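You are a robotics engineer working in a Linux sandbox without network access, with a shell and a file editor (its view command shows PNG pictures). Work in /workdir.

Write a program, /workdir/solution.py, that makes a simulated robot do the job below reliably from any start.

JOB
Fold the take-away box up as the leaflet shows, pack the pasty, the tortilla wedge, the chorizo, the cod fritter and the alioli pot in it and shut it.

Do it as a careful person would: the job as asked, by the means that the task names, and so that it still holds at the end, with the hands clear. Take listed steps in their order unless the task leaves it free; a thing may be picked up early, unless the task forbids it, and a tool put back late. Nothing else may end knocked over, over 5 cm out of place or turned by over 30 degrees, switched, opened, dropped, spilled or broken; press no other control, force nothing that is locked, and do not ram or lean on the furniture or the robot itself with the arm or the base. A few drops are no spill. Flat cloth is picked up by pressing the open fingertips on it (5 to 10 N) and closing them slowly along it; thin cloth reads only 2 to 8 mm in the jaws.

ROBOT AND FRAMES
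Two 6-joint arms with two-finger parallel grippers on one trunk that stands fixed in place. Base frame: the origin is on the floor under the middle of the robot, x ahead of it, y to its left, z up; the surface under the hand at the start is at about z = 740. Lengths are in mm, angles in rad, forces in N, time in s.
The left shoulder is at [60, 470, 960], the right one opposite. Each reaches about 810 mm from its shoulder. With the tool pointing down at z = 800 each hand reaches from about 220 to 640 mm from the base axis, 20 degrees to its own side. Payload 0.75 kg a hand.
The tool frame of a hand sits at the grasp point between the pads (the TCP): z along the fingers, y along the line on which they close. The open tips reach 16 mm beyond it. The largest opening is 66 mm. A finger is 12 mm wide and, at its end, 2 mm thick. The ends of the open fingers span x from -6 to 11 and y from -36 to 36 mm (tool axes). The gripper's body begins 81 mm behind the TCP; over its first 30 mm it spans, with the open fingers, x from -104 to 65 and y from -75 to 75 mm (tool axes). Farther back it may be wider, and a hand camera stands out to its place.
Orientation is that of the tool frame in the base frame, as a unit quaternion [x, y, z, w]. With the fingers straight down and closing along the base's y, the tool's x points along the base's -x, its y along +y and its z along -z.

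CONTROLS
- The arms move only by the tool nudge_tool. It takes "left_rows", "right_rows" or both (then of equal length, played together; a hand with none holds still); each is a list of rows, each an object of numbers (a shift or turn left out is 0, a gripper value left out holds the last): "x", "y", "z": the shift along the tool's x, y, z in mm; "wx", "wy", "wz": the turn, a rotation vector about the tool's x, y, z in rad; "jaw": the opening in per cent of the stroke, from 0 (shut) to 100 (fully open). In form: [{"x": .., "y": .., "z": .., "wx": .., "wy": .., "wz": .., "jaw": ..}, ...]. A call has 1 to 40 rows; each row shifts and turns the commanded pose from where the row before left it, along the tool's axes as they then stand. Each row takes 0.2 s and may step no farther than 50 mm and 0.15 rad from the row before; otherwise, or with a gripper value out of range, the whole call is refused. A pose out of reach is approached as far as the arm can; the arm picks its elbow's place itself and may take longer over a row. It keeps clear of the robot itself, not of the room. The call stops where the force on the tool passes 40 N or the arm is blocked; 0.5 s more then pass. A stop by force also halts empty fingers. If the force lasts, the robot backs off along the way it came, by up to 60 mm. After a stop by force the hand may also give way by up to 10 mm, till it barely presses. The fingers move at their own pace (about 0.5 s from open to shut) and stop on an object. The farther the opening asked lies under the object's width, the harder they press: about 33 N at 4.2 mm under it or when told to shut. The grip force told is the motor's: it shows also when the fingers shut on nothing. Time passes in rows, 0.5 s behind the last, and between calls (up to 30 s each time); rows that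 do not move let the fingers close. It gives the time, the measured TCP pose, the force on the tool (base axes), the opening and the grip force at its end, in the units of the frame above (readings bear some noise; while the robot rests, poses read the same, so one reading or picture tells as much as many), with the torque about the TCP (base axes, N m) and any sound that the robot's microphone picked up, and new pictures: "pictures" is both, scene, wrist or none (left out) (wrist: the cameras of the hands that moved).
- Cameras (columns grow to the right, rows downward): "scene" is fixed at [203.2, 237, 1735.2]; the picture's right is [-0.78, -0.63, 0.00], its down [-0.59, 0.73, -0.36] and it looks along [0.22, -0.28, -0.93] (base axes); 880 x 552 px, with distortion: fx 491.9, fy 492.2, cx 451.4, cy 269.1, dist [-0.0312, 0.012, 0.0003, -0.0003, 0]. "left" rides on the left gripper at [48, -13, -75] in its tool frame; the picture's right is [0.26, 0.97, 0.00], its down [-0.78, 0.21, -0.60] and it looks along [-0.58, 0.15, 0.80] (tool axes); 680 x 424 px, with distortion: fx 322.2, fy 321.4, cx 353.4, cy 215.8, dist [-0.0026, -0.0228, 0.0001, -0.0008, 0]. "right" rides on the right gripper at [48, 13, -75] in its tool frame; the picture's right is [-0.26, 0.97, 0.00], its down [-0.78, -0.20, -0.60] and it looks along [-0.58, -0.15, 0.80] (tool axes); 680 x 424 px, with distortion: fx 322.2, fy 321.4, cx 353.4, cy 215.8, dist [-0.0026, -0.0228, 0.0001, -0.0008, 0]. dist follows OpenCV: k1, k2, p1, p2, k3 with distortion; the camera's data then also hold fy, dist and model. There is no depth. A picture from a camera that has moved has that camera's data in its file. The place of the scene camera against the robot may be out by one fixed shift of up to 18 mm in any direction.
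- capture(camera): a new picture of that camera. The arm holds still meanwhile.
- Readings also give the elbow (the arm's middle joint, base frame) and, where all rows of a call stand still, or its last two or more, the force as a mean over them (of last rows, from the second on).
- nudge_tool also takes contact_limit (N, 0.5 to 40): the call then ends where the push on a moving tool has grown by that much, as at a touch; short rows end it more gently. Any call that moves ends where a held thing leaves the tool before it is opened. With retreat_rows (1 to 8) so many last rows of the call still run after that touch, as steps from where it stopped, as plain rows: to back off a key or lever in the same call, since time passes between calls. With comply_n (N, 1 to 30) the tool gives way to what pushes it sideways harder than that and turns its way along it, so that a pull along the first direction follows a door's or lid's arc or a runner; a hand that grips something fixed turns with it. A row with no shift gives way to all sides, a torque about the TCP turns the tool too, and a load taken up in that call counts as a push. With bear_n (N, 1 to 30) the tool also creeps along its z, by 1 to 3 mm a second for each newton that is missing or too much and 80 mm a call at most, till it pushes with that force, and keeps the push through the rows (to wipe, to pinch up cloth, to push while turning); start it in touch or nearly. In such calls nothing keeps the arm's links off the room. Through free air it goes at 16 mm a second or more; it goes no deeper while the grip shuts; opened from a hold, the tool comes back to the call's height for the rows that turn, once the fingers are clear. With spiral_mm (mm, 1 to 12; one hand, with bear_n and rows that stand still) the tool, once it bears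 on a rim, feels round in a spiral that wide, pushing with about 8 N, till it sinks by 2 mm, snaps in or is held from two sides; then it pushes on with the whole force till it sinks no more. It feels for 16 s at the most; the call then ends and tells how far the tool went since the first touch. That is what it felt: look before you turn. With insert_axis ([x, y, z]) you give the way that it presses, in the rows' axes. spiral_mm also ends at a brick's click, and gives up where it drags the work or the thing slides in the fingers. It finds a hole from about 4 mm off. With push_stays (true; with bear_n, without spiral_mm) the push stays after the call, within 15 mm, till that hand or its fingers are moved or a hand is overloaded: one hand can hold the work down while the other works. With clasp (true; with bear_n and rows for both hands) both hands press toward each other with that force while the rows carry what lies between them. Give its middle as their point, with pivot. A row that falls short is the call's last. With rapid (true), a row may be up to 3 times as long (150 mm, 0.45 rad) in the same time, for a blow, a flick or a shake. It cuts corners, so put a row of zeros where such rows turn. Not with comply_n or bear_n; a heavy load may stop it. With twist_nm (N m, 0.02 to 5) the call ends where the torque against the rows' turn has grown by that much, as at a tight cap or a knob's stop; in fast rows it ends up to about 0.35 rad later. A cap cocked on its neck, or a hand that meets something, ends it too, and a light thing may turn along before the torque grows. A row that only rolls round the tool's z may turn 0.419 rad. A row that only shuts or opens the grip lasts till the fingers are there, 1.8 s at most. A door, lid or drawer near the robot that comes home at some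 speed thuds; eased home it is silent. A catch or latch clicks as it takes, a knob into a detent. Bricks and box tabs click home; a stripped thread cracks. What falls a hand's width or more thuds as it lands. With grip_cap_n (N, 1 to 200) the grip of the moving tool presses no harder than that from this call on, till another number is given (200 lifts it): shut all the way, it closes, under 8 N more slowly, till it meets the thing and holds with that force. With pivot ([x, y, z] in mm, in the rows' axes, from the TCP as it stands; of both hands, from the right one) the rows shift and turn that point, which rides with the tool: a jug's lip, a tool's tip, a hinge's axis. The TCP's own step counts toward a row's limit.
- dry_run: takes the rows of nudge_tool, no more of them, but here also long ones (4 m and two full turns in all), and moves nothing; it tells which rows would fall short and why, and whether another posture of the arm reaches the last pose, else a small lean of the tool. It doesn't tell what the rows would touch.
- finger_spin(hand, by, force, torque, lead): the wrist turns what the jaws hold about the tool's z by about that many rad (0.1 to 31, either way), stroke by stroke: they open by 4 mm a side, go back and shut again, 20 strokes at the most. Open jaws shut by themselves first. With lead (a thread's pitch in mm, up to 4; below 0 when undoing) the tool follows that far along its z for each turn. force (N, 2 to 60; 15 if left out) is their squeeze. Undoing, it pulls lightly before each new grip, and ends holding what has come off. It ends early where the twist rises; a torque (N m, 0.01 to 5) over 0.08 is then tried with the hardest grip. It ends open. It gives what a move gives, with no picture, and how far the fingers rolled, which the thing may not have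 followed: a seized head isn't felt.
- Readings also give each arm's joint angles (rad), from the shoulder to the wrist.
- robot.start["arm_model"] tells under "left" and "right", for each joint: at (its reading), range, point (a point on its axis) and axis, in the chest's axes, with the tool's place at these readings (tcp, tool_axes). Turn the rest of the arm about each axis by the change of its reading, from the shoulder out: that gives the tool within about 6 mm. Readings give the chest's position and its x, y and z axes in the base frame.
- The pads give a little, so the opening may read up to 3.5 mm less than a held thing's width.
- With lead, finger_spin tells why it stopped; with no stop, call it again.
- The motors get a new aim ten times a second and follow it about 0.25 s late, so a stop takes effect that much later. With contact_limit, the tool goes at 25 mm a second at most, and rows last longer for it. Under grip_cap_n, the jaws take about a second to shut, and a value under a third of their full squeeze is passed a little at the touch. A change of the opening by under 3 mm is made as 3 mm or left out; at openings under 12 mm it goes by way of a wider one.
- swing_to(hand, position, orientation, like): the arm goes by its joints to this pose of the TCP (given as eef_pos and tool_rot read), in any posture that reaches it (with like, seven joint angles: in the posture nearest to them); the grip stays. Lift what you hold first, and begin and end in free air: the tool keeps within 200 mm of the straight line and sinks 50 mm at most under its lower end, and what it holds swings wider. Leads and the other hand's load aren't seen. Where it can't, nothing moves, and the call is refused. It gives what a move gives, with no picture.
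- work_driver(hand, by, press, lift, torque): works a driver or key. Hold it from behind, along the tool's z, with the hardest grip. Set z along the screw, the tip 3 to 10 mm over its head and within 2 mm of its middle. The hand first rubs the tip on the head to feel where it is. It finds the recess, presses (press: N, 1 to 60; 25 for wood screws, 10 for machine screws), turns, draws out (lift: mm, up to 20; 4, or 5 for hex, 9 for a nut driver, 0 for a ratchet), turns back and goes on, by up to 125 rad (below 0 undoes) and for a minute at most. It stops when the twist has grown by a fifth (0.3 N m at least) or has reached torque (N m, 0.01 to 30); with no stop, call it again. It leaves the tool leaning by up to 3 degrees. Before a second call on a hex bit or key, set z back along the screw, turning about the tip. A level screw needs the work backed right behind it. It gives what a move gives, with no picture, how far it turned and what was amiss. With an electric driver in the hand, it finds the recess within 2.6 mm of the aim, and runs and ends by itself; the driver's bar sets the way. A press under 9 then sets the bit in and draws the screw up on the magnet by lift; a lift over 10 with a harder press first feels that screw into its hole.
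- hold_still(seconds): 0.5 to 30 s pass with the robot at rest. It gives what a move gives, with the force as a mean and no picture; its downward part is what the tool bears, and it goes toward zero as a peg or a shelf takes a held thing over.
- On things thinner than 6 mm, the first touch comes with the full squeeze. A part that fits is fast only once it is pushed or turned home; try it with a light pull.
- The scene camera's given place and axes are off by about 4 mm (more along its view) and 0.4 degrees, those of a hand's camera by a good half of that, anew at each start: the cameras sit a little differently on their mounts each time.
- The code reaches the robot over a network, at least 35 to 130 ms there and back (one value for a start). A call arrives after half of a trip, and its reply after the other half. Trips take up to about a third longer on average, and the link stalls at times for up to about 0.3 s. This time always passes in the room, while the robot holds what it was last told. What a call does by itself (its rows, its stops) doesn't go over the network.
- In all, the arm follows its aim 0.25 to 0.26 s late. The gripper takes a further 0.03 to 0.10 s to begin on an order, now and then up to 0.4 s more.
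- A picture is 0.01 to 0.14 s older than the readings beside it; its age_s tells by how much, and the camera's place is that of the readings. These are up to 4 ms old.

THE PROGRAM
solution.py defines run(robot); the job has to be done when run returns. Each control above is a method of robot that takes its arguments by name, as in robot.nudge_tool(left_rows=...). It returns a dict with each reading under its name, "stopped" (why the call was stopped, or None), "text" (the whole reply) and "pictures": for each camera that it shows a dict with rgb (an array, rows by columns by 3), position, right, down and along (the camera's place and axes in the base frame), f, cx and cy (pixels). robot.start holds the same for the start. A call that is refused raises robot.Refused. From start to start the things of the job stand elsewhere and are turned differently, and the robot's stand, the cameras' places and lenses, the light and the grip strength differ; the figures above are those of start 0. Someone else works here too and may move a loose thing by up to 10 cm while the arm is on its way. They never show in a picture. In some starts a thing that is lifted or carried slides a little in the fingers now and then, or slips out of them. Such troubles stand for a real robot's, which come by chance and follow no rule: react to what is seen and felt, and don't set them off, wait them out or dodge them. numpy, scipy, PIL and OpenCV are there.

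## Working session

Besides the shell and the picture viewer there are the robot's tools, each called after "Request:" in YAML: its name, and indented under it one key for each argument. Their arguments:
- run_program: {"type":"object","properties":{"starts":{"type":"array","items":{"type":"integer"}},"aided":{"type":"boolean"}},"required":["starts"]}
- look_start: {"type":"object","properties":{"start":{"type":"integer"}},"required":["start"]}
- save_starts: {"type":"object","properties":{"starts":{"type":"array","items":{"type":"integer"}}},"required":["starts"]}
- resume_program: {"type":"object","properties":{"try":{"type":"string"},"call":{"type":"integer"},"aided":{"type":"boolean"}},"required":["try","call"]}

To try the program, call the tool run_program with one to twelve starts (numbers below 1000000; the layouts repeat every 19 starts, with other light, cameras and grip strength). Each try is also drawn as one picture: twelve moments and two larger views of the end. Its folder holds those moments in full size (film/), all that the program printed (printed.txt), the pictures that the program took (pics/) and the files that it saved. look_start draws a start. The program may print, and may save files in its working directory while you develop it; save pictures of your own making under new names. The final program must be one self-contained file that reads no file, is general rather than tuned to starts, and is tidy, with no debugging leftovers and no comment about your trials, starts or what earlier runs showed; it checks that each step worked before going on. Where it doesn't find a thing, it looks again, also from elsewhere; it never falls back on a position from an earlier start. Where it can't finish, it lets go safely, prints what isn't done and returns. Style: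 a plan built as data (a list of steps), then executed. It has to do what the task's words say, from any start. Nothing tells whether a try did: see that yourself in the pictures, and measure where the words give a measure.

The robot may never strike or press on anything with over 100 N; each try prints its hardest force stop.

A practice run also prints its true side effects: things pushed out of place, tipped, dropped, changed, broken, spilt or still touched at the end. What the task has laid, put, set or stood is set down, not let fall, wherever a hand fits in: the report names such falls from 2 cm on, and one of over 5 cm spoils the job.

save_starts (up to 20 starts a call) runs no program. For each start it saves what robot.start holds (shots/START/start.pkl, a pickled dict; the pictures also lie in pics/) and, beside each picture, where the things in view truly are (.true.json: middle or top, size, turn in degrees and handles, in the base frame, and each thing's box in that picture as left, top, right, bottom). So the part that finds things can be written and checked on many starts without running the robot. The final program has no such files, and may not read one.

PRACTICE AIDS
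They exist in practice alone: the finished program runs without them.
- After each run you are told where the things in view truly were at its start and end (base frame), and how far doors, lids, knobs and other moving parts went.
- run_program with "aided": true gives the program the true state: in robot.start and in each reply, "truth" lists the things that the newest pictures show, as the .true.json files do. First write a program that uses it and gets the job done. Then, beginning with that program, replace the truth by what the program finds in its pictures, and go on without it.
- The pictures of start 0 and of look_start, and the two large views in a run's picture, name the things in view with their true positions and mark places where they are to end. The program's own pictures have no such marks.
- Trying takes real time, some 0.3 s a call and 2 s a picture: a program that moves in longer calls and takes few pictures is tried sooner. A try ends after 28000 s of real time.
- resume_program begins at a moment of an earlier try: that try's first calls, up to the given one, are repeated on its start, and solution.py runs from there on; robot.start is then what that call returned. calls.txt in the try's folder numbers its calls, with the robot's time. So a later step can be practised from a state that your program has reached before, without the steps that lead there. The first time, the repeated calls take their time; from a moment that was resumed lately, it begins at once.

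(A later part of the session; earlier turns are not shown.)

```bash
cd /workdir; cat dev/bench.py dev/fold.py
```

```text
class Bench(Rig):
    """The robot with all that it has found out about the table and the box."""

    def __init__(self, robot):
        super().__init__(robot)
        self.scene = camera_place(robot.start["pictures"]["scene"])
        self.white = {camera: table_colour(picture) for camera, picture in robot.start["pictures"].items()}
        self.vantage = 330, 90, 90  # distance, bearing and slope from which the left hand looks at the box
        self.box = None
        self.edge = None  # x of the table's near edge
        self.rest = None  # the pose in which the right hand holds the flap of the box as that lies flat
        self.foods = {}  # where each was last seen

    def views(self, arm, scene=True):
        pictures = self.call("nudge_tool", **{arm.side + "_rows": [{}]}, pictures="both" if scene else "wrist")["pictures"]
        places = {arm.side: arm.camera(), "scene": self.scene}
        return [View(pictures[camera], place, self.white[camera]) for camera, place in places.items() if camera in pictures]

    def viewpoints(self, arm, target, distance, bearing, slope, room=40):
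        """The poses, with room around them, in which the hand's camera looks at the target from this side."""
        lens, view = arm.lens()
        along = -rz(rad(bearing)) @ vec(np.cos(rad(slope)), 0, np.sin(rad(slope)))
        poses = [Pose(target - distance * along, axes(along, rz(rad(roll)) @ EX) @ view.T, lens, OPEN) for roll in range(5, 360, 20)]
        measure = self.clearance(arm, OPEN, self.box)
        return [pose for pose in poses if self.ease(arm, [pose]) > 0.7 and measure([arm.posture(pose)])[0] > room]

    def watch(self, arm, target, distance, bearing, slope):
        """Takes the hand's camera there, or as near as may be, with the picture's length along the table."""
        for more, aside, flatter in itertools.product((0, 40, -40), (0, 45, -45, 90, -90, 180), (0, 12, 24)):
            poses = self.viewpoints(arm, target, distance + more, bearing + aside, slope - flatter)
            if poses:
                pose = max(poses, key=lambda pose: abs((pose.axes @ arm.lens()[1])[1, 0])
                           - 0.2 * np.abs(arm.posture(pose) - arm.aim).max())
                return self.travel(arm, pose, self.box)
        raise Trouble(f"the {arm.side} hand finds no place to look from")

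    def look(self, *changed, arm=None):
        """Measures the box anew; changed names the creases that may lie anywhere."""
        arm, loose = arm or self.left, dict.fromkeys(changed, 10)
        for distance, bearing, slope in (self.vantage, (380, 135, 65), (400, 70, 55)):
            self.watch(arm, (self.box.p + self.box.place((0, -246, 0), 'lid') / 2) / 1.5, distance, bearing, slope)
            views = self.views(arm)
            for lost in (False, True):
                box = search(views, self.box, 140, np.arange(-36, 37, 4)) if lost else self.box
                box = fit_box(views, box, loose)[0]
                for panel in changed:
                    box = fit_box(views, scan_fold(views, box, panel), loose)[0]
                borne, belied = np.sum([agreement(view, box) for view in views], 0)
                report(self, box, borne, belied, views)
                if borne > 80 and belied < 0.12 * borne:
                    self.box = box
                    return box
        raise Trouble("the box can't be made out")


def table_edge(view):
    """The x at which the bright table begins."""
    xs = np.arange(130.0, 380, 2)
    points = np.stack(np.meshgrid(xs, np.arange(-200.0, 550, 10), [TABLE]), -1)[:, :, 0]
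    profile = np.percentile(sample(view.light, view.project(points)), 75, axis=0)
    return xs[2 + np.argmax(profile[4:] - profile[:-4])]


def find_blank(bench):
    """Finds the flat blank in the scene picture, with the arms drawn aside if they hide too much of it."""
    picture = bench.robot.start["pictures"]["scene"]
    for arm in bench.arms.values():
        bench.anchor(arm)
    for arm in (bench.left, bench.right, None):
        view = View(picture, bench.scene, bench.white["scene"])
        box = search([view], Box(vec(470, 250, TABLE), np.eye(3)), 220, np.arange(-36, 37, 4))
        box = fit_box([view], box, {})[0]
        borne, belied = agreement(view, box)
        if borne > 110 and belied < 0.1 * borne:
            bench.box, bench.edge = box, table_edge(view)
            bench.far = max(bench.far, box.p[0] + 175)
            return
        if arm:
            park(bench, arm)
            picture = bench.robot.capture(camera="scene")["pictures"]["scene"]
    raise Trouble("the blank is not to be seen")


def park(bench, arm):
    bench.travel(arm, Pose(vec(380, np.sign(arm.shoulder[1]) * 420, 960), hand(90), gap=OPEN), bench.box)


def gauge(bench, side, stretch, count):
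    """Learns how the arm truly stands against its readings, from pictures of the flat blank in many postures."""
    arm, first = bench.arms[side], side == "left"
    if not first:
        bench.look()
    blank = bench.box
    poses = [pose for y, x in zip(np.linspace(*stretch, 4), (-50, 50, -50, 50))
             for distance, bearing, slope in [(270, 0, 90)] + [(210, b, s) for b in range(0, 360, 45) for s in (70, 48)]
             for pose in bench.viewpoints(arm, blank.place((x, y, 0)), distance, bearing, slope, room=60)]
    postures = np.array([arm.posture(pose) for pose in poses]) * (2, 1, 1, 1, 2, 0.7)
    chosen = [int(np.argmax([pose.point[2] for pose in poses]))]
    while len(chosen) < count:
        apart = np.linalg.norm(postures[:, None] - postures[chosen], axis=2).min(1)
        chosen.append(int(np.argmax(apart - 0.4 * np.linalg.norm(postures - postures.mean(0), axis=1))))
    sights, misfit = [], np.inf
    for index in chosen[:1] + sorted(chosen[1:], key=lambda k: postures[k, 5]):
        bench.travel(arm, poses[index], bench.box)
        view, edges = fit_camera(bench.views(arm, scene=False)[0], bench.box, 12, 0.04)
        borne, belied = agreement(view, bench.box)
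        note(f'{borne}/{belied}', end=' ')
        if borne > 40 and belied < 0.1 * borne:
            sights.append((arm.q, view, edges))
            arm.errors, bench.box, misfit = fit_arm(arm, sights, blank, 1 if first else 0.01)
    note('\n   misfit %.2f' % misfit, np.round(arm.errors[:6] * 1000), arm.errors[6:12])
    if len(sights) < 0.7 * count or misfit > 3:
        bench.box = blank
        bench.look()
        raise Trouble("the pictures don't agree")
    if first:
        park(bench, arm)
        bench.scene = fit_camera(bench.views(arm)[1], bench.box, 12, 0.007)[0].place
        bench.edge += bench.box.p[0] - blank.p[0]


# ---------------------------------------------------------------- folding the base

def steps(*marks, by=5.0):
    """Values that run from each mark to the next in even steps, without the first."""
    return np.concatenate([np.linspace(a, b, int(abs(b - a) / by) + 2)[1:] for a, b in zip(marks, marks[1:])])


def sweep(make, keys, per):
    """Poses made from values that run evenly from each key to the next."""
    poses = []
    for a, b in zip(keys, keys[1:]):
        count = int(np.abs(np.subtract(b, a) / per).max()) + 1
        poses += [make(*values) for values in np.linspace(a, b, count + 1)[1:]]
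    return poses


class Crease:
    """The plane across a crease, for one hand: out runs toward the free edge of the unfolded panel."""

    def __init__(self, box, panel, inner, shift=(0, 0, 0)):
        parent, point, out, _ = PANELS[panel]
        self.origin = box.place(point + shift, parent)
        R = box.frame(parent)[1]
        self.out, self.up, self.inner = R @ out, R[:, 2], inner

    def way(self, angle):
        return np.cos(rad(angle)) * self.out + np.sin(rad(angle)) * self.up

    def on(self, angle, r, lift=0.0):
        """A point of the panel, r from the crease and lift above its middle plane."""
        return self.origin + r * self.way(angle) + lift * self.way(angle + 90)

    def tool(self, angle):
        """Jaws across the crease, the fingers pointing at it along the panel as folded by this angle."""
        return axes(-self.way(angle), self.inner * self.way(angle + 90))


class Grip(NamedTuple):
    """A hold on the faces of a panel: where the fingertips lie on the flat blank, and where they point."""
    panel: str
    spot: tuple
    bearing: float
    inner: int

    def pose(self, box, back=0.0, gap=None, push=np.zeros(3)):
        p, R = box.frame(self.panel)
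        tool = R @ axes(rz(rad(self.bearing)) @ EX, self.inner * EZ)
        return Pose(p + R @ vec(*self.spot, CARD / 2) - back * tool[:, 2], tool, gap=gap, push=push)


FLAP = Grip("flap", (0, -355), 90, 1)
LINER = Grip("liner", (0, 182), -90, -1)


def has_card(arm):
    return 0.8 < arm.gap < 5


def check_grip(arm, panel):
    if not has_card(arm):
        raise Trouble(f"the {arm.side} hand has no hold on the {panel}")


def riding(arm, box, panel="floor"):
    """A function that gives the hand's pose for another shape or place of the box, as it now sits on this panel."""
    (p, R), (P, Q) = box.frame(panel), arm.pose(arm.aim)

    def pose(other, push=np.zeros(3)):
        shift, swing = other.frame(panel)
        return Pose(shift + swing @ R.T @ (P - p), swing @ R.T @ Q, np.zeros(3), push=push)

    return pose


def lies_at(box, goal, shift=12, swing=4):
    return np.linalg.norm(box.p - goal.p) < shift and abs(wrap(rad(box.yaw - goal.yaw))) < rad(swing)


def slide(bench):
    """Presses both left fingertips on the floor of the flat blank and takes it to where both hands can work on it."""
    arm, box = bench.left, bench.look()
    goal = box.lying(max(385, bench.edge + 112), np.clip(box.p[1], 345, 365), 0)
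    if lies_at(box, goal, 20):
        return

    def pose(b, z, press=0):
        return Pose(b.place(z * EZ), hand(b.yaw), gap=OPEN, push=-press * EZ)

    bench.travel(arm, pose(box, 75), box)
    bench.line(arm, [pose(box, 10)], step=15)
    bench.line(arm, [pose(box, CARD), pose(box, CARD, 12)], step=3)
    bench.line(arm, [pose(goal, CARD, 12)], step=10)
    bench.line(arm, [pose(goal, CARD), pose(goal, 10), pose(goal, 75)], step=15)
    bench.box = goal
    if not lies_at(bench.look(), goal, 20, 6):
        raise Trouble("the blank has not come along")


def lift_lid(bench, x=-20):
    """The left hand holds the back wall down while one right finger bears on the end of the flap and raises it."""
    left, right, box = bench.left, bench.right, bench.box

    def pin(z, press=0):
        return Pose(box.place((x, -125, z)), box.R @ hand(180, 33, -90), vec(-0.6, 0, 16), OPEN, -press * EZ)

    bench.travel(left, pin(70), box)
    bench.line(left, [pin(12)], step=15)
    bench.line(left, [pin(CARD), pin(CARD, 22)], step=3)
    crease, length = Crease(box.folded({"back": 0}), "lid", 1, (x, 0, 0)), 233

    def tip(angle, back=-2, lift=-1.0, down=0, push=0, tool=None):
        return Pose(crease.on(angle, length + back, lift), crease.tool(tool or 77 - angle / 3), fingertip(-1, OPEN), OPEN,
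                    -down * EZ - push * crease.way(angle))

    def hook(a):
        return tip(a, np.interp(a, (0, 40), (-6, -26)), tool=np.interp(a, (20, 60), (55, 42)))

    bench.travel(right, tip(0, 10, 80), box)
    bench.line(right, [tip(0, 10, 8)], step=15)
    bench.line(right, [tip(0, 8), tip(0, 8, down=16)], step=3)
    bench.line(right, [tip(0, down=16)] + [tip(0, down=d, push=19) for d in (16, 13, 10, 7, 4, 2, 0)]
               + [tip(a, push=19) for a in np.r_[steps(0, 3, by=1), steps(3, 29, by=2.5)]], step=12); say('raised', right)
    bench.line(right, [tip(a, push=19) for a in steps(29, 9, by=4)] + [tip(9), tip(9, 14), tip(0, 14, 4, tool=55)]); say('back', right)
    bench.line(right, [tip(0, -6, 4, tool=55)] + [hook(a) for a in steps(0, 58, by=4)]); say('top', right)
    bench.line(right, [hook(a) for a in steps(58, 20, by=6)], step=30)
    box = box.folded({"back": 0, "lid": 27, "flap": 8})
    bench.line(right, [FLAP.pose(box, gap=g) for g in (OPEN, 0, 0, 0)], grip_cap_n=200); say('held', right)
    bench.line(left, [pin(CARD), pin(10), pin(90)], step=15)
    if has_card(right):
        bench.box = box


def hold_flap(bench):
    """Sees to it that the right hand has the flap, by which it steadies, rolls and moves the box."""
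    right, box = bench.right, bench.box
    if not has_card(right):
        if box.folds.get("lid", 0) + box.folds.get("back", 0) < 14:
            lift_lid(bench)
        else:
            bench.travel(right, FLAP.pose(box, back=50, gap=OPEN), box)
            bench.line(right, [FLAP.pose(box, gap=g) for g in (OPEN, 0, 0, 0)], step=15, grip_cap_n=200)
        check_grip(right, "flap")
        bench.look()
    bench.rest = Pose(*right.pose(right.aim), np.zeros(3))
    return riding(right, bench.box, "flap")


def bring(bench, x, y):
    """Drags the box there by its flap. Gives the box, and the right hand's pose as a function of the box."""
    for _ in range(3):
        flap, goal = hold_flap(bench), bench.box.lying(max(x, bench.edge + 103), y, 0)
        if lies_at(bench.box, goal):
            return bench.box, flap
        bench.rest = None
        bench.line(bench.right, [flap(goal)], step=15)
        bench.box = goal
        bench.look()
    raise Trouble("the box doesn't follow the hand")


def rolled(box, edge, angle):
    """The box rolled about a lengthwise edge that stays on the table."""
    return box.tipped(vec(edge, 0, 0), EY * np.sign(edge), angle)


def fold_side(bench, grip, place, edge, roll=27):
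    """The right hand rolls the box to bring the side off the table; the left takes it and folds it well past upright."""
    left, right = bench.left, bench.right
    box, flap = bring(bench, *place)

    def at(angle, tilt=0, **options):
        return grip.pose(rolled(box, edge, tilt).folded({grip.panel: angle}), **options)

    first = max(32, box.folds.get(grip.panel, 0))
    laid = max(first, 67)
    bench.line(right, [flap(rolled(box, edge, a)) for a in steps(0, roll)]); say('rolled', right)
    bench.travel(left, at(first, roll - 2, back=75, gap=OPEN), rolled(box, edge, roll))
    bench.line(left, [at(first, roll - 2)], step=15); say('around')
    bench.line(left, [at(first, roll - 2, gap=0)] * 4, grip_cap_n=200); say('shut')
    check_grip(left, grip.panel)
    path = np.linspace((first, roll - 2), (laid, 0), 10)[1:]
    bench.together({left: [at(*values) for values in path], right: [flap(rolled(box, edge, tilt)) for _, tilt in path]}, step=30); say('laid')
    bench.line(left, [at(a, push=-3 * EZ) for a in steps(laid, 141)], step=30); say('over')
    bench.call("hold_still", seconds=3)
    bench.line(left, [at(a) for a in steps(141, 84, by=7)], step=30)
    bench.line(left, [at(84, gap=30)] * 2 + [at(82, back=80)]); say('free')
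    bench.box = box.folded({grip.panel: 81})


def fold_ear(bench, grip):
    arm = bench.left
    box, _ = bring(bench, 390, 330)

    def at(angle, **options):
        return grip.pose(box.folded({grip.panel: angle}), **options)

    first = box.folds.get(grip.panel, 0)
    bench.travel(arm, at(first, back=50, gap=40), box)
    bench.line(arm, [at(first)], step=15)
    bench.line(arm, [at(first, gap=0)] * 3 + [at(a) for a in steps(first, 155, by=6)], step=30); say('over')
    check_grip(arm, grip.panel)
    bench.call("hold_still", seconds=3)
    bench.line(arm, [at(a) for a in steps(155, 100, by=6)] + [at(92, gap=26), at(85), at(85, back=50)], step=30); say('free')
    bench.box = box.folded({grip.panel: 84})


def front(wall, rim, liner):
    return {"front": wall, "rim": rim, "liner": liner}


def crease_front(bench, roll=25):
    """Takes the liner, creases the rim along the top of the front wall, and raises that wall part of the way."""
    left, right = bench.left, bench.right
    box, flap = bring(bench, 400, 300)

    def at(wall, rim, liner, along=0, down=0, tilt=0, **options):
        shape = rolled(box, -96.5, tilt).folded(front(wall, rim, liner))
        return LINER.pose(shape, push=-along * shape.frame("front")[1][:, 1] - down * EZ, **options)

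    bench.line(right, [flap(rolled(box, -96.5, a)) for a in steps(0, roll)]); say('rolled', right)
    first, taut, laid = (11, 13, 11, 0, 0, roll - 2), (15, 14, 12, 10, 0, roll - 2), (24, 32, 13, 14, 0, 0)
    bench.travel(left, at(*first, back=75, gap=OPEN), rolled(box, -96.5, roll))
    bench.line(left, [at(*first)], step=15); say('around')
    bench.line(left, [at(*first, gap=0)] * 4, grip_cap_n=200); say('shut')
    check_grip(left, "liner")
    bench.line(left, sweep(at, [first, taut], 6))
    path = np.linspace(taut, laid, 9)[1:]
    bench.together({left: [at(*values) for values in path],
                    right: [flap(rolled(box, -96.5, values[-1])) for values in path]}, step=30); say('laid')
    bench.line(right, [flap(box.folded({"lid": a})) for a in steps(box.folds["lid"], 52)], step=30)
    bench.box = box = box.folded({"lid": 52})
    bench.rest = flap(box)
    keys = [laid[:5], (38, 74, 14, 12, 0), (14, 118, 14, 8, 3), (30, 104, 10, 10, 0), (66, 76, 5, 10, 0), (34, 70, 5, 0, 0)]
    for a, b in zip(keys, keys[1:]):
        bench.line(left, sweep(at, [a, b], 5), step=30); say(str(b))
        if b[1] > 110:
            bench.call("hold_still", seconds=3)
    bench.line(left, [at(32, 70, 5, gap=30)] * 2 + [at(32, 70, 5, back=60)], step=30); say('free')
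    bench.box = box.folded(front(30, 70, 4))


def roll_over(bench):
    """The outer finger stands the front wall up and backs it, while the inner one rolls the liner down inside."""
    arm = bench.left
    box, _ = bring(bench, 400, 300)

    def outer(wall, height):
        return box.folded({"front": wall}).place((0, 101.5 + height, 0), "front")

    def tool(lean):
        return box.R @ axes(rx(-rad(lean)) @ -EZ, EY)

    def behind(wall, push=0):
        return Pose(outer(wall, 49) + np.interp(wall, (30, 90), (9, 10)) * tool(4)[:, 2], tool(4), fingertip(1, OPEN), OPEN,
                    -push * (box.R[:, 1] + 0.25 * EZ))

    def astride(wall, depth, lean, gap, down, inward):
        return Pose(outer(wall, 48 - depth), tool(lean), fingertip(1, gap), gap, -inward * box.R[:, 1] - down * EZ)

    def swung(y, z, lean, down, inward, gap=None):
        width = (103 - y) * np.cos(rad(lean)) + max(-lean - 5.5, 0) * 0.017 * (49.5 - z)
        return Pose(box.place((0, y, z)), tool(lean), fingertip(-1, width), width if gap is None else gap,
                    -inward * box.R[:, 1] - down * EZ)

    start = box.folds["front"]
    ready = behind(start)._replace(point=behind(start).point + 8 * box.R[:, 1])
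    bench.travel(arm, ready._replace(point=ready.point + 70 * EZ), box)
    bench.line(arm, [ready] + [behind(w, 7 * min((w - start) / 30, 1)) for w in steps(start, 80)], step=12); say('A')
    keys = [(80, 8, 4, OPEN, 2, 7), (80, 8, 52, OPEN, 2, 7), (80, 8, 52, 42, 2, 6), (77, 8, 10, 42, 7, 2), (90, 8, 10, 42, 7, 12),
            (90, 8, 40, 50, 2, 12), (90, 9, 10, 48, 5, 10)]
    for a, b in zip(keys, keys[1:]):
        bench.line(arm, sweep(astride, [a, b], (3, 3, 6, 5, 4, 4)), loose=True); say(str(b))
    keys = [(55.5, 47, 10, 5, 10), (58, 34, 2, 12, 8), (62, 25, -4, 16, 7), (68, 18, -7, 16, 6), (73, 12, -7, 14, 6),
            (74, 4, -7, 12, 6), (82, 4, -7, 2, 4), (93, 4, -7, 0, 3)]
    for a, b in zip(keys, keys[1:]):
        bench.line(arm, [swung(*values) for values in np.linspace(a, b, 5)[1:]], loose=True); say(str(b))
    bench.line(arm, [swung(*keys[-1], gap=0)] * 6, loose=True); say('E')
    closed = arm.gap < 12
    bench.line(arm, [Pose(box.place((0, 98.5, z)), tool(0), gap=30) for z in (11, 11, 11, 90)]); say('out')
    bench.box = box.folded(front(90, 80, 100) if closed else front(80, 80, 45))


def latch(bench):
    """Pinches wall and liner together and draws them down till the tabs have clicked into the floor."""
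    arm, box = bench.left, bench.box

    def at(z, gap, down=0):
        return Pose(box.place((0, 98.3, z)), box.R @ axes(rx(rad(3)) @ -EZ, EY), gap=gap, push=-down * EZ)

    bench.travel(arm, at(90, 30), box)
    bench.line(arm, [at(12, 30)], step=12)
    for _ in range(4):
        if bench.clicks >= 2:
            break
        for cap in (6, 12):
            bench.line(arm, [at(12, 0)] * 7, grip_cap_n=cap, loose=True); say(f'cap{cap}')
        bench.call("hold_still", seconds=3)
        bench.line(arm, [at(12, 0, 12)] * 5, loose=True); say('down')
        bench.line(arm, [at(12, 30)] * 4, grip_cap_n=200, loose=True); say('open')
    bench.line(arm, [at(90, 30)])
    if bench.clicks < 2:
        raise Trouble("the tabs have not clicked")
    bench.box = box.folded({**front(90, 83, 97), "near side": 89, "far side": 89, "near front ear": 90, "far front ear": 90})
```

```bash
cd /workdir; cat dev/lid.py dev/pack.py
```

```text
# ---------------------------------------------------------------- folding the lid

def pin(bench, arm):
    """Holds the floor down with both fingertips, leaning away from the lid, unless the hand does so already."""
    box = bench.box
    if arm.push.any():
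        return

    def pose(closing, z, force=0):
        R = box.R @ hand(closing, 28, -90)
        return Pose(box.place((0, -30, z)), R, vec(-0.6 if R[2, 0] > 0 else 8.9, 0, 16), OPEN, -force * EZ)

    closing = max((0, 180), key=lambda c: bench.ease(arm, [pose(c, 0)]))
    bench.travel(arm, pose(closing, 80), box)
    bench.line(arm, [pose(closing, 12)], step=15)
    bench.line(arm, [pose(closing, CARD), pose(closing, CARD, 24)], step=3)


def unpin(bench, arm):
    p, R = arm.pose(arm.aim)
    bench.line(arm, [Pose(p + up * EZ, R, np.zeros(3)) for up in (0, 8, 85)], step=15)


def raise_back(bench):
    """With the floor pinned, the right hand works the back wall up by way of the lid, and then lets go of that."""
    right = bench.right
    box, flap = bring(bench, 395, 140)

    def at(wall, lid, bend):
        return flap(box.folded({"back": wall, "lid": lid, "flap": bend}))

    pin(bench, bench.left); say('pinned')
    bench.rest = None
    now = [box.folds.get(panel, 0) for panel in ("back", "lid", "flap")]
    bench.line(right, sweep(at, [now, (25, 36, 0), (58, 25, -4)], 3.5)); say('top', right)
    bench.call("hold_still", seconds=3)
    bench.line(right, sweep(at, [(58, 25, -4), (28, 28, 0)], 3.5)); say('down', right)
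    last = at(28, 28, 0)._replace(gap=OPEN)
    bench.line(right, [last] * 3 + [last._replace(point=last.point - 45 * last.axes[:, 2])], loose=True); say('free', right)
    bench.box = box.folded({"back": 22, "lid": 24, "flap": 0})
    unpin(bench, bench.left)
    park(bench, right)


def lid_place(bench, x=395):
    """Where the box stands with its front to the right, for the work on the lid."""
    return bench.box.lying(x, max(30, bench.tray + 125), -180)


def turn_round(bench):
    """Turns the box by a side wall, the lid passing on the robot's side, till its front faces the food."""
    arm, box, goal = bench.left, bench.box, lid_place(bench)

    def at(b, z, gap=None):
        return Pose(b.place((97, -45, z)), b.R @ hand(180), gap=gap)

    start = (box.yaw - 90) % -360 + 90
    turned = goal.p[0], max(goal.p[1], min(box.p[1], 110)), -180
    way = [box.lying(x + (440 - x) * np.sin(rad(yaw)) ** 2, y, yaw) for x, y, yaw in np.linspace((*box.p[:2], start), turned, 25)]
    bench.travel(arm, at(box, 90, 40), box)
    bench.line(arm, [at(box, 24)], step=15)
    bench.line(arm, [at(box, 24, 0)] * 3, grip_cap_n=200); say('shut')
    check_grip(arm, "side")
    for part in np.array_split(np.array(way + [goal]), 4):
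        bench.line(arm, [at(b, 27) for b in part])
        bench.box = part[-1]
    bench.line(arm, [at(goal, 24)] + [at(goal, 24, 40)] * 3 + [at(goal, 95)], step=15); say('free')
    bench.vantage = 400, 100, 68
    if not lies_at(bench.look("lid"), goal, 20, 8):
        raise Trouble("the box has not come round")


def slanted(panel, edge, bearing, inner):
    """A grip that comes over this point of a panel's edge."""
    return Grip(panel, tuple(vec(*edge) + 23 * (rz(rad(bearing)) @ EX)[:2]), bearing, inner)


def fold_on_lid(bench, choices):
    """Folds a wing or the flap by the grip and to the angle, of those given, that suit the left arm best."""
    arm = bench.left
    pin(bench, bench.right)
    box = bench.look()

    def merit(choice):
        grip, top = choice
        poses = [grip.pose(box, back=45)] + [grip.pose(box.folded({grip.panel: a})) for a in steps(0, top, by=10)]
        return min(bench.ease(arm, poses), 1) + top / 25

    grip, top = max(choices, key=merit); note('ease %.1f' % (merit((grip, top)) - top / 25), grip, top)
    first, rest = box.folds.get(grip.panel, 0), 0.55 * top

    def at(angle, **options):
        return grip.pose(box.folded({grip.panel: angle}), **options)

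    bench.travel(arm, at(first, back=45, gap=50), box)
    bench.line(arm, [at(first)], step=15)
    bench.line(arm, [at(first, gap=0)] * 3); say('shut')
    check_grip(arm, grip.panel)
    bench.line(arm, [at(a) for a in steps(first, top)], step=30); say('over')
    bench.call("hold_still", seconds=3)
    bench.line(arm, [at(a) for a in steps(top, rest + 8, by=6)] + [at(rest + 4, gap=30), at(rest), at(rest, back=50)],
               step=30, loose=True); say('free')
    bench.box = box.folded({grip.panel: rest})


def fold_wing(bench, wing, sign):
    fold_on_lid(bench, [(slanted(wing, (sign * 128, -323), 90 + sign * 15, inner), 132) for inner in (1, -1)])


def fold_flap(bench):
    fold_on_lid(bench, [(slanted("flap", (x, -382.5), 90 + slant, inner), top)
                        for top in (138, 125) for slant in (30, 20, 40) for x in (-45, 0) for inner in (1, -1)])


def nip_wing(bench, wing, sign):
    """Takes the wing and the lid by their outer faces and presses the crease between them, so that it stays square."""
    arm, box = bench.left, bench.box
    pin(bench, bench.right)

    def poses(inner):
        def at(angle, wide, back):
            shape = box.folded({wing: angle})
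            a, b = shape.place((sign * 120, -300, -wide), wing), shape.place((sign * 64, -300, -wide), "lid")
            down, inward = shape.frame("lid")[1][:, 1], unit((a + b) / 2 - shape.place((sign * 92, -300, CARD / 2), "lid"))
            R = axes(np.cos(rad(22)) * down + np.sin(rad(22)) * inward, inner * (a - b))
            return Pose((a + b) / 2 - back * R[:, 2], R, gap=min(np.linalg.norm(a - b) + 0.8, OPEN))

        rest = box.folds[wing]
        return ([at(rest, 12, 70)], sweep(at, [(rest, 12, 70), (rest, 12, 0), (rest, 0, 0), (164, 0, 0)], (5, 4, 15)),
                sweep(at, [(164, 0, 0), (100, 3, 0), (92, 12, 0), (92, 12, 70)], (12, 6, 25)))

    (ready,), fold, leave = max(map(poses, (1, -1)), key=lambda parts: bench.ease(arm, sum(parts, [])))
    bench.travel(arm, ready, box)
    bench.line(arm, fold, step=30, loose=True); say('nipped')
    bench.call("hold_still", seconds=3)
    bench.line(arm, leave, step=30, loose=True); say('free')
    bench.box = box.folded({wing: 91})


def draw_near(bench):
    """Takes the pinned box along over the table, to where the right hand reaches all of it."""
    arm, goal = bench.right, lid_place(bench, 370)
    pin(bench, arm)
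    pose = riding(arm, bench.box)
    bench.line(arm, [pose(goal, 0.7 * arm.push)], step=10)
    bench.box = goal
    unpin(bench, arm)
    park(bench, arm)
    if not lies_at(bench.look(), goal, 15, 6):
        raise Trouble("the box has not come along")


# ---------------------------------------------------------------- packing

TRAY_FLOOR = TABLE + 4


class Food(NamedTuple):
    length: float
    width: float
    hue: float  # from 0 for red to 1 for yellow
    widest: tuple  # the heights between which it has about its full outline
    slot: tuple  # its place on the floor of the box


POT = "alioli pot"
FOODS = {POT: Food(49, 49, None, (31, 31), (45, -52)),
         "cod fritter": Food(56, 41, 0.52, (10, 19), (-45, -52)),
         "pasty": Food(72, 39, 0.59, (3, 9), (46, 37)),
         "tortilla wedge": Food(79, 40, 0.68, (19, 26), (-46, 35)),
         "chorizo": Food(80, 27, 0.2, (8, 17), (0, -14))}


class Spot(NamedTuple):
    """Where a food stands, and the bearing of its length in degrees."""
    point: np.ndarray
    bearing: float


def top_view(view, image, middle, reach, height):
    """The image laid out on a level plane, a millimetre to a cell."""
    span = np.arange(-reach, reach + 1.0)
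    points = np.stack(np.meshgrid(span + middle[0], span + middle[1], [TRAY_FLOOR + height]), -1)[:, :, 0]
    return sample(image, view.project(points))


def find_pot(view, middle, reach):
    """The pot is known by the green word on its white lid."""
    green = (view.colour[..., 1] - view.colour[..., 0]) / (view.light + 0.1)
    green, kind = (top_view(view, image, middle, reach, FOODS[POT].widest[1]) for image in (green, view.kind))
    r = np.hypot(*np.mgrid[-22:23, -22:23])
    disc, ring = r < 19, (r > 19.5) & (r <= 22)
    white = cv2.filter2D((kind < -0.5).astype(np.float32), -1, ring / ring.sum()) > 0.9
    score = cv2.filter2D(green, -1, disc / disc.sum() - ring / ring.sum()) * white
    note('pot score %.4f' % score.max())
    if score.max() < 0.008:
        return None
    y, x = np.unravel_index(score.argmax(), score.shape)
    cells = np.argwhere(np.hypot(*(np.indices(score.shape).T - (y, x)).T) < 21)
    ink = green[tuple(cells.T)]
    ink = np.maximum(ink - (np.median(ink) + ink.max()) / 2, 0)
    return Spot(vec(*(np.average(cells, 0, ink)[::-1] + middle[:2] - reach), TRAY_FLOOR), 90)


def find_food(view, name, middle, reach):
    """The spot of this food within reach of the middle, by its colour and size, or None."""
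    if name == POT:
        return find_pot(view, middle, reach)
    red, green, blue = cv2.split(cv2.GaussianBlur(view.colour, (0, 0), 1.0))
    coloured = ((view.tint > 0.2) & (red > 0.25)).astype(np.float32)
    mask = np.all([top_view(view, coloured, middle, reach, height) > 0.5 for height in FOODS[name].widest], 0)
    hues = top_view(view, (green - blue) / np.maximum(red - blue, 0.05), middle, reach, FOODS[name].widest[1])
    count, labels = cv2.connectedComponents(cv2.morphologyEx(mask.astype(np.uint8), cv2.MORPH_OPEN, np.ones((5, 5))))
    best, least = None, 14
    for label in range(1, count):
        cells = np.argwhere(labels == label)[:, ::-1].astype(float)
        if len(cells) < 600:
            continue
        across, along = np.linalg.eigh(np.cov(cells.T))[1].T
        length, width, hue = np.ptp(cells @ along), np.ptp(cells @ across), np.median(hues[labels == label])
        costs = {other: ((length - food.length) / 5) ** 2 + ((width - food.width) / 4) ** 2 + ((hue - food.hue) / 0.06) ** 2
                 for other, food in FOODS.items() if other != POT}
        note('blob', round(length), round(width), round(hue, 2), min(costs, key=costs.get), round(min(costs.values())), end='; ')
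        if min(costs, key=costs.get) == name and costs[name] < least:
            waist = cells[np.abs((cells - cells.mean(0)) @ along) < 5] @ across
            centre = along * (cells @ along).mean() + across * (waist.min() + waist.max()) / 2
            best = Spot(vec(*(centre + middle[:2] - reach), TRAY_FLOOR), np.degrees(np.arctan2(along[1], along[0])) % 180)
            least = costs[name]
    return best


def seek(bench, names):
    """Looks for these foods with the right hand's camera: first where they were or beside the blank, then farther round."""
    known = [bench.foods[name].point for name in names if name in bench.foods]
    middle = np.mean(known, 0) if known else vec(bench.edge + 210, -240, TABLE)
    wanted = list(names)
    for shift in ((0, 0, 0), (60, -50, 0), (-60, 50, 0), (0, 150, 0), (0, 280, 0)):
        target = middle + shift
        bench.watch(bench.right, target, 300, 200, 90)
        view = bench.views(bench.right, scene=False)[0]
        for name in list(wanted):
            spot = find_food(view, name, target, 210)
            if spot:
                bench.foods[name] = spot; tell(name, spot)
                wanted.remove(name)
        if not wanted:
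            return
    raise Trouble(f"the {wanted[0]} is not to be seen")


def find_tray(bench):
    seek(bench, list(FOODS))
    bench.tray = np.median([spot.point[1] for spot in bench.foods.values()]) + 68
    park(bench, bench.right)


def slot_of(box, name):
    return Spot(box.place((*FOODS[name].slot, CARD)), (box.yaw + 90) % 180)


def is_packed(box, spot):
    return np.abs((spot.point - box.p) @ box.R)[:2].max() < 80


class Style(NamedTuple):
    """How a food is held: the jaws one way round or the other, leaning along it, and turned at the tray and at the box."""
    flip: float
    lean: float
    turns: tuple

    def pose(self, spots, share, height, gap=None):
        """The fingertips across the food, so high above its foot, when it has come this share of the way."""
        point = (1 - share) * spots[0].point + share * spots[1].point
        bearing = np.interp(share, (0, 1), [spot.bearing + more for spot, more in zip(spots, self.turns)])
        return Pose(point + height * EZ, hand(bearing - 90 + self.flip, self.lean, bearing), gap=gap)


def pack(bench, name, low=6, high=66):
    """Takes one food from the tray with a light grip and sets it down in its place in the box."""
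    arm, food = bench.right, FOODS[name]
    seek(bench, [name])
    if is_packed(bench.box, bench.foods[name]):
        return
    spots, wide = [bench.foods[name], slot_of(bench.box, name)], min(food.width + 15, OPEN)

    def merit(style):
        poses = [style.pose(spots, 0, low)] + [style.pose(spots, t, high) for t in np.linspace(0, 1, 9)] + [style.pose(spots, 1, low)]
        return min(bench.ease(arm, poses), 1) - style.lean / 100

    def at(share, height, gap=None):
        return style.pose(spots, share, height, gap)

    turns = itertools.product((-90, -75, -105), (0, -20, -40, -90)) if name == POT else ((0, 0), (180, 0), (-180, 0))
    style = max(itertools.starmap(Style, itertools.product((0, 180), (0, 10, 18, 25, 32), turns)), key=merit); note(style, merit(style))
    bench.travel(arm, at(0, high, wide), bench.box)
    for _ in range(3):
        before, seen = spots[0], find_food(bench.views(arm, scene=False)[0], name, spots[0].point, 90)
        if seen is None:
            raise Trouble(f"the {name} is no longer there")
        spots[0] = bench.foods[name] = seen._replace(bearing=before.bearing + (seen.bearing - before.bearing + 90) % 180 - 90); tell(name, seen)
        bench.line(arm, [at(0, high)])
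        if np.linalg.norm(seen.point - before.point) < 8:
            break
    bench.line(arm, [at(0, low + 10)], step=12)
    bench.line(arm, [at(0, low)] * 2, step=4); say('down', arm)
    bench.line(arm, [at(0, low, 0)] * 10, grip_cap_n=3.5); say('shut', arm)
    held = arm.gap
    if not 0.45 * food.width < held < food.width + 4:
        raise Trouble(f"the {name} is not in the hand")
    bench.line(arm, [at(0, high)], step=10); say('lifted', arm)
    spots[1] = slot_of(bench.look(), name)
    bench.line(arm, [at(t, high) for t in np.linspace(0, 1, 9)[1:]], step=15); say('over', arm)
    if arm.gap < held - 8:
        raise Trouble(f"the {name} has left the hand")
    bench.foods[name] = spots[1]
    bench.line(arm, [at(1, low + 10)], step=10, loose=True)
    bench.line(arm, [at(1, low)] * 2, step=3, loose=True); say('set', arm)
    bench.line(arm, [at(1, low, arm.gap + 12)] * 4 + [at(1, high + 10)], step=10, grip_cap_n=200); say('free', arm)
    seen = find_food(bench.views(arm, scene=False)[0], name, spots[1].point, 90)
    if seen is None or not is_packed(bench.box, seen):
        raise Trouble(f"the {name} is not to be seen in the box")
    bench.foods[name] = seen; tell(name, seen)
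```

```bash
cd /workdir; cat dev/close.py dev/plan.py dev/dbg.py dev/fake.py dev/v4.py
```

```text
def shut(bench):
    left, right, box = bench.left, bench.right, bench.box

    def stop(off, z):
        return Pose(box.place((0, 104 + off, z)), box.R @ hand(RSIGN * 90, 45, -90), gap=0)

    bench.travel(right, stop(30, 70), box)
    bench.line(right, [stop(12, 27), stop(2, 27)], step=15); say('stop', right)

    def behind(back, lid, r, dip, push=0, off=0, drag=0):
        shape = box.folded({"back": back, "lid": lid})
        R = box.R @ axes(rx(-rad(dip)) @ EY, LSIGN * rx(-rad(dip)) @ EZ)
        gap = np.interp(r, (100, 150), (OPEN, 30))
        return Pose(shape.place((0, -149.5 - r, -off), "lid"), R, fingertip(LSIGN, gap), gap, shape.frame("lid")[1] @ vec(0, drag, push))

    back, lid = box.folds["back"], box.folds["lid"]
    start = behind(back, lid, 175, 10, 0, 12)
    bench.travel(left, start._replace(point=start.point - 50 * box.R[:, 1]), box)
    bench.line(left, [start]); say('under')
    keys = [(back, lid, 175, 10, 0, 12, 0), (back, lid, 175, 10, 0, 0, 0), (33, 38, 150, 10, 1, 0, 1), (45, 42, 80, 14, 2, 0, 3), (68, 42, 45, 30, 3, 0, 5),
            (91, 33, 45, 32, 5, 0, 4), (91, 40, 45, 37, 6, 0, 3), (91, 52, 45, 45, 6, 0, 2), (91, 66, 45, 54, 6, 0, 1)]
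    for a, b in zip(keys, keys[1:]):
        bench.line(left, sweep(behind, [a, b], (4, 2, 10, 5, 2, 4, 2)), loose=True); say(str(b))

    def astride(forward):
        shape = box.folded({"back": 90, "lid": 66})
        top, wall = shape.place((0, -194.5, 0), "lid"), shape.place((0, -130, 0), "back")
        R = axes(np.cross(top - wall, box.R[:, 0]), LSIGN * (top - wall))
        gap = np.linalg.norm(top - wall) + 0.8
        return Pose(wall, R, fingertip(-LSIGN, gap), gap, forward * box.R[:, 1] - 6 * EZ)

    bench.line(left, [astride(0)] * 2, loose=True); say('astride')

    def vee(lid, flap, off=0, wide=0, down=0, back=0):
        shape = box.folded({"back": 90, "lid": lid, "flap": flap})
        top, face = shape.place((0, -302.5, 0), "lid"), shape.place((0, -369.5, -wide), "flap")
        gap = np.linalg.norm(face - top) + 0.8
        R = axes(np.cross(face - top, box.R[:, 0]), RSIGN * (face - top))
        return Pose(top - off * R[:, 2], R, fingertip(-RSIGN, gap), gap, -down * EZ - back * box.R[:, 1])

    bench.line(right, [stop(40, 70)])
    bench.travel(right, vee(62, 76, 50, 10), box.folded({"back": 90, "lid": 62}))
    keys = [(62, 76, 50, 10, 0, 0), (66, 76, 0, 10, 0, 0), (70, 76, 0, 4, 1, 0), (72, 110, 0, 0, 2, 5), (78, 110, 0, 0, 2, 5), (81.5, 106, 0, 0, 2, 5)]
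    for a, b in zip(keys, keys[1:]):
        poses = sweep(vee, [a, b], (2, 5, 10, 5, 2, 2))
        bench.together({right: poses, left: [astride(f) for f in np.linspace(a[5], b[5], len(poses) + 1)[1:]]}, loose=True); say(str(b), right)

    def press(lid, down):
        shape = box.folded({"back": 90, "lid": lid})
        return Pose(shape.place((0, -302.5, 0), "lid"), box.R @ hand(RSIGN * 90, 4, -90), fingertip(-RSIGN, OPEN), OPEN, -down * EZ)

    bench.together({right: [press(82, 3)], left: [astride(0)]}, loose=True); say('open', right)
    for lid, down in ((85, 4), (90, 4), (90, 14)):
        bench.line(right, [press(lid, down)], step=4, loose=True); say(str((lid, down)), right)
    for arm in (left, right):
        p, R = arm.pose(arm.aim)
        bench.line(arm, [Pose(p - off * R[:, 2], R, np.zeros(3)) for off in (0, 10, 90)], step=15); say('off', arm)
    bench.box = box.folded({"back": 89, "lid": 90, "flap": 89})
    park(bench, right)


RSIGN, LSIGN = -1, -1


# ---------------------------------------------------------------- the plan

class Step(NamedTuple):
    """What to do, with what, and between which angles the creases then have to be seen."""
    name: str
    do: Callable
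    given: tuple = ()
    folds: dict = {}


def ear_step(where, end):
    panel, x, y = f"{where} {end} ear", 1 if where == "far" else -1, 1 if end == "front" else -1
    return Step(f"fold in the {panel}", fold_ear, (Grip(panel, (126 * x, 128 * y), 90 + 90 * x, -y),), {panel: (70, 110)})


def wing_steps(wing, sign):
    return [Step(f"fold the {wing}", fold_wing, (wing, sign), {wing: (58, 110)}),
            Step(f"press the crease of the {wing}", nip_wing, (wing, sign), {wing: (84, 110)})]


PLAN = [
    Step("find the blank", find_blank),
    Step("gauge the left arm", gauge, ("left", (130, -230), 12)),
    Step("gauge the right arm", gauge, ("right", (-170, -370), 10)),
    Step("find the food", find_tray),
    Step("lay the blank ready", slide),
    Step("take hold of the flap", hold_flap),
    Step("fold up the near side", fold_side, (Grip("near side", (-123, 0), 15, 1), (425, 320), 144.5), {"near side": (74, 100)}),
    Step("fold up the far side", fold_side, (Grip("far side", (124, 40), 205, 1), (350, 335), -96.5), {"far side": (74, 100)}),
    ear_step("far", "back"), ear_step("far", "front"), ear_step("near", "front"), ear_step("near", "back"),
    Step("crease the front wall", crease_front, (), {"front": (15, 60), "rim": (50, 100)}),
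    Step("roll the front wall over the ears", roll_over, (), {"front": (82, 100)}),
    Step("click the tabs into their slots", latch, (), {"front": (85, 95)}),
    Step("fold up the back wall", raise_back, (), {"back": (10, 45), "lid": (10, 45)}),
    Step("turn the box toward the food", turn_round),
    *wing_steps("near wing", -1), *wing_steps("far wing", 1),
    Step("fold the flap", fold_flap, (), {"flap": (65, 95)}),
    Step("draw the box near", draw_near),
    *(Step(f"pack the {name}", pack, (name,)) for name in FOODS),
    Step("shut the box", shut, (), {"back": (84, 96), "lid": (85, 96)}),
]


def back_off(bench):
    """Frees the hands after a mishap; the right one keeps the flap if it can lay the box down by it."""
    for arm in bench.arms.values():
        if arm is bench.right and has_card(arm) and bench.rest:
            bench.line(arm, [bench.rest], step=15, loose=True)
            continue
        p, R = arm.pose()
        gap = min(arm.gap + 25, OPEN)
        for away in (np.zeros(3), np.zeros(3), -20 * R[:, 2], -45 * R[:, 2] + 15 * EZ, -60 * R[:, 2] + 40 * EZ):
            try:
                bench.line(arm, [Pose(p + away, R, np.zeros(3), gap)] * 2, step=12, loose=True, grip_cap_n=200)
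            except Trouble:
                continue


def attempt(bench, step):
    """Does a step and checks it, and tries again after a mishap. Gives the last trouble, or None."""
    trouble = None
    for _ in range(3):
        try:
            if trouble:
                back_off(bench)
                if bench.box:
                    bench.look(*step.folds)
            step.do(bench, *step.given)
            folds = bench.look(*step.folds).folds if step.folds else {}
            for panel, (least, most) in step.folds.items():
                if not least <= folds[panel] <= most:
                    raise Trouble(f"the {panel} stands at {folds[panel]:.0f} degrees")
            return None
        except (Trouble, bench.robot.Refused) as error:
            trouble = str(error); note('TROUBLE', trouble)
    return trouble


def run(robot):
    bench = Bench(robot)
    for number, step in enumerate(PLAN):
        trouble = attempt(bench, step)
        if trouble:
            print(f"Gave up, as {trouble}. Not done: {', '.join(step.name for step in PLAN[number:])}.")
            break
    else:
        print("The box is folded, packed and shut.")

import pickle, os, time, traceback
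np.set_printoptions(precision=1,suppress=True,linewidth=200)
LONG={'right side':'near side','left side':'far side','right front ear':'near front ear','left front ear':'far front ear','right back ear':'near back ear','left back ear':'far back ear','front wall':'front','wall top':'rim','inner wall':'liner','back wall':'back','lid':'lid','right lid wing':'near wing','left lid wing':'far wing','lid flap':'flap'}
def short(n): return n if ' ' not in n else ''.join(w[0] for w in n.split())
G={}; LOG=[]
def note(*a,end='\n'): LOG.append(' '.join(map(str,a))+end)
class Spy:
    """Logs each call; keeps the latest truth."""
    def __init__(s,robot):
        s.r=robot; s.start=robot.start; s.Refused=robot.Refused; s.log=[]; s.ang={}; s.n=0; s.box=None; s.things={}; s.see(robot.start)
    def see(s,r):
        s.fresh={}
        for t in r.get('truth',[]):
            s.things[t['name']]=t
            if t['name']=='take-away box': s.box=t
            if 'now' in t and t['name'][14:] in LONG: s.ang[LONG[t['name'][14:]]]=s.fresh[LONG[t['name'][14:]]]=t['now']
        if r.get('heard'): note('   HEARD',r['heard'])
        if r.get('stopped'): note('   STOP #%d'%s.n,r['stopped'][:110])
    def __getattr__(s,name):
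        def f(**k):
            r=getattr(s.r,name)(**k); s.n+=1; s.see(r); s.t=r.get('t',0); s.log.append((name,k,{a:b for a,b in r.items() if a!='pictures'})); return r
        return f
    def state(s): return (f"#{s.n} box {[int(x) for x in s.box['centre']]} y{s.box['yaw']-180:.0f} t{s.box['tilt']:.0f} " if s.box else f'#{s.n} ')+' '.join(f"{short(k)}={v:.0f}" for k,v in s.fresh.items() if abs(v)>1.9)
def say(tag,arm=None):
    spy,b=G['spy'],G['bench']; arm=arm or b.left
    note(' ',tag,spy.state(),'| gap',arm.gap,'F',np.round(arm.force).astype(int),'gf %.0f'%b.reply[arm.side+'_gripper_force'],'err',np.round(arm.pose()[0]-arm.pose(arm.aim)[0]).astype(int))
def report(bench,box,borne,belied,views):
    spy=G['spy']; t=spy.box; G.setdefault('looks',[]).append((spy.n,bench.box.p,bench.box.R,bench.box.folds,box.p,box.R,box.folds,[v.place for v in views],dict(spy.fresh),t))
    note(f'  look #{spy.n} {borne}/{belied}',box.p[:2],'%.1f'%box.yaw,('d %s %.1f'%(box.p[:2]-t['centre'][:2],np.degrees(wrap(rad(box.yaw-t['yaw']+180))))) if t else '',' '.join(f'{short(k)}={v:.0f}'+(f'({spy.fresh[k]:.0f})' if k in spy.fresh else '') for k,v in box.folds.items()))
def tell(name,spot):
    t=G['spy'].things.get(name); note('  food',name,spot.point[:2],'%.0f'%spot.bearing,('d %s %.0f z %.0f'%(spot.point[:2]-t['centre'][:2],(spot.bearing-t['yaw']+90)%180-90,t['centre'][2])) if t else '')
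def snapshot(bench):
    return pickle.dumps(dict(n=G['spy'].n,arms={k:a.__dict__ for k,a in bench.arms.items()},box=bench.box and (bench.box.p,bench.box.R,bench.box.folds),rest=bench.rest and tuple(bench.rest),foods={k:tuple(v) for k,v in bench.foods.items()},other={k:v for k,v in bench.__dict__.items() if k not in('robot','arms','left','right','reply','box','rest','foods')}))
def restore(bench,blob):
    d=pickle.loads(blob); G['spy'].n=d['n']; bench.__dict__.update(d['other'])
    for k,a in d['arms'].items(): bench.arms[k].__dict__.update(a)
    bench.box=d['box'] and Box(*d['box']); bench.rest=d['rest'] and Pose(*d['rest']); bench.foods={k:Spot(*v) for k,v in d['foods'].items()}
def run(robot):
    spy=G['spy']=Spy(robot); first=0; marks={}; t0=time.time(); done=[]
    if 'arm_model' not in robot.start:
        spy.start=pickle.load(open('/workdir/shots/0/start.pkl','rb')); bench=G['bench']=Bench(spy)
        marks=pickle.load(open(f'/workdir/runs/{RESUME[0]}/marks.pkl','rb')); first=[s.name for s in PLAN].index([n for n in marks if RESUME[1] in n][0]); restore(bench,marks[PLAN[first].name])
        marks={k:v for k,v in marks.items() if pickle.loads(v)['n']<=spy.n}
    else: bench=G['bench']=Bench(spy)
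    try:
        for step in PLAN[first:]:
            marks[step.name]=snapshot(bench); note(f'== {step.name} #{spy.n} t={getattr(spy,"t",0) if "t" in spy.__dict__ else 0:.0f} real={time.time()-t0:.0f}'); k=len(LOG)
            trouble=attempt(bench,step); again=sum('TROUBLE' in l for l in LOG[k:])
            if again: print(step.name,'|',*[l[8:70].strip()+';' for l in LOG[k:] if l.startswith('TROUBLE')])
            if trouble: print('GAVE UP'); break
            if UNTIL and UNTIL in step.name: break
        else: print('ALL DONE')
    except Exception: print(traceback.format_exc()[-700:])
    finally:
        print('real %.0f s'%(time.time()-t0))
        open('log.txt','w').write(''.join(LOG)); pickle.dump(spy.log,open('log.pkl','wb')); pickle.dump(marks,open('marks.pkl','wb')); pickle.dump(G.get('looks'),open('looks.pkl','wb'))
"""Offline dry run of the whole plan: python3 fake.py [starts]"""
import pickle,sys,json,glob,time,numpy as np
ns={}; exec(open('/workdir/solution.py').read(),ns); globals().update(ns)
for k in('say','note','report','tell'): ns[k]=lambda *a,**k:None
class Fake(Bench):
    def anchor(s,a): pass
    def call(s,*a,**k): pass
    def play(s,paths,**o):
        for arm,path in paths.items():
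            m=s.m.setdefault(arm.side[0],dict(jump=0,reach=0,q4=9,lim=9,room=999,rows=0))
            m['room']=min(m['room'],s.clearance(arm,30,None,False)([p[0] for p in path]).min())
            for q,_,_,g in path:
                p,R=arm.forward(q); m['jump']=max(m['jump'],np.abs(q-arm.aim).max()); m['reach']=max(m['reach'],np.linalg.norm(p-R[:,2]*WRIST_TO_TCP-arm.shoulder)); m['q4']=min(m['q4'],q[4]); m['lim']=min(m['lim'],np.minimum(q-JOINT_RANGE[:,0],JOINT_RANGE[:,1]-q).min())
                arm.aim=arm.q=q; m['rows']+=1
                if g is not None: arm.gap=max(g,2) if 'grip_cap_n' not in o or o['grip_cap_n']>5 else s.width
            arm.push=path[-1][2]
    def views(s,arm,scene=True): return [None,None]
    def look(s,*c,arm=None):
        s.watch(arm or s.left,(s.box.p+s.box.place((0,-246,0),'lid')/2)/1.5,*s.vantage); return s.box
def dry(n,verbose=False,only=''):
    st=pickle.load(open(f'/workdir/shots/{n}/start.pkl','rb')); d=json.load(open(glob.glob(f'/workdir/shots/{n}/pics/*scene.true.json')[0])); d=d.get('things',d) if isinstance(d,dict) else d; T={x['name']:x for x in d}
    b=Fake(type('R',(),dict(start=st))); t=T['take-away box']; tr=T['black order tray']['centre']; b.clicks=2
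    b.box=Box(vec(*t['centre'][:2],TABLE),rz(rad(t['yaw']-180))); b.edge=tr[0]-210; b.far=max(b.far,b.box.p[0]+175)
    F={k:Spot(vec(tr[0]+dx,tr[1],TRAY_FLOOR),90+a) for k,dx,a in(('pasty',-122,4),('tortilla wedge',-60,0),('chorizo',2,-6),('cod fritter',60,8),(POT,122,0))}
    ns['find_food']=lambda v,name,m,r: b.foods.get(name,F[name]); ns['fit_camera']=lambda v,*a:(type('V',(),dict(place=None)),None); ns['agreement']=lambda *a:(100,0); ns['fit_arm']=lambda arm,s,box,u:(arm.errors,box,0)
    for step in PLAN[1:]:
        b.m={}; t0=time.time()
        if step.do is pack: b.width=FOODS[step.given[0]].width
        try:
            step.do(b,*step.given)
            if step.folds: b.look()
        except Trouble as e: print(n,step.name,'TROUBLE',e)
        bad=any(m['jump']>.45 or m['reach']>600 or m['q4']<.2 or m['lim']<.1 or m['room']<8 for m in b.m.values())
        if verbose or bad or (only and only in step.name): print(n,step.name[:28],*[s+' '+' '.join(f'{k} {v:.2f}' if abs(v)<5 else f'{k} {v:.0f}' for k,v in m.items()) for s,m in b.m.items()],'%.1fs'%(time.time()-t0),sep=' | ')
if __name__=='__main__':
    for n in sys.argv[1:]: dry(int(n),len(sys.argv)==2)
import pickle,json,glob,numpy as np
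from PIL import Image
ns={}; exec(open('/workdir/solution.py').read(),ns); globals().update(ns)
S=[]; ns['note']=lambda s,*a,**k:S.append(s[-6:])
for s in range(19):
    st=pickle.load(open(f'../shots/{s}/start.pkl','rb')); d=json.load(open(glob.glob(f'../shots/{s}/pics/*scene.true.json')[0])); d=d.get('things',d) if isinstance(d,dict) else d; T={x['name']:x for x in d}
    p=st['pictures']['right']; v=View(p,camera_place(p),table_colour(p)); c=np.array(T['black order tray']['centre']); r=find_pot(v,c,210)
    print(s,S[-1],r and np.round(r.point-c-(122,0,0))[:2],end=' | ')
for s in(0,1,16):
    st=pickle.load(open(f'../shots/{s}/start.pkl','rb')); print('\n',s,end=' ')
    for f in sorted(glob.glob(f'../runs/077_start{s}/pics/*right.png'))[:22]:
        p=json.load(open(f[:-3]+'json')); p['rgb']=np.array(Image.open(f)); v=View(p,camera_place(p),table_colour(st['pictures']['right'])); c=vec(*{0:(450,-305),1:(500,-255),16:(400,-305)}[s],0); r=find_pot(v,c,300)
        print(S[-1],r and np.round(r.point-c-(122,0,0))[:2],end=' | ')
```

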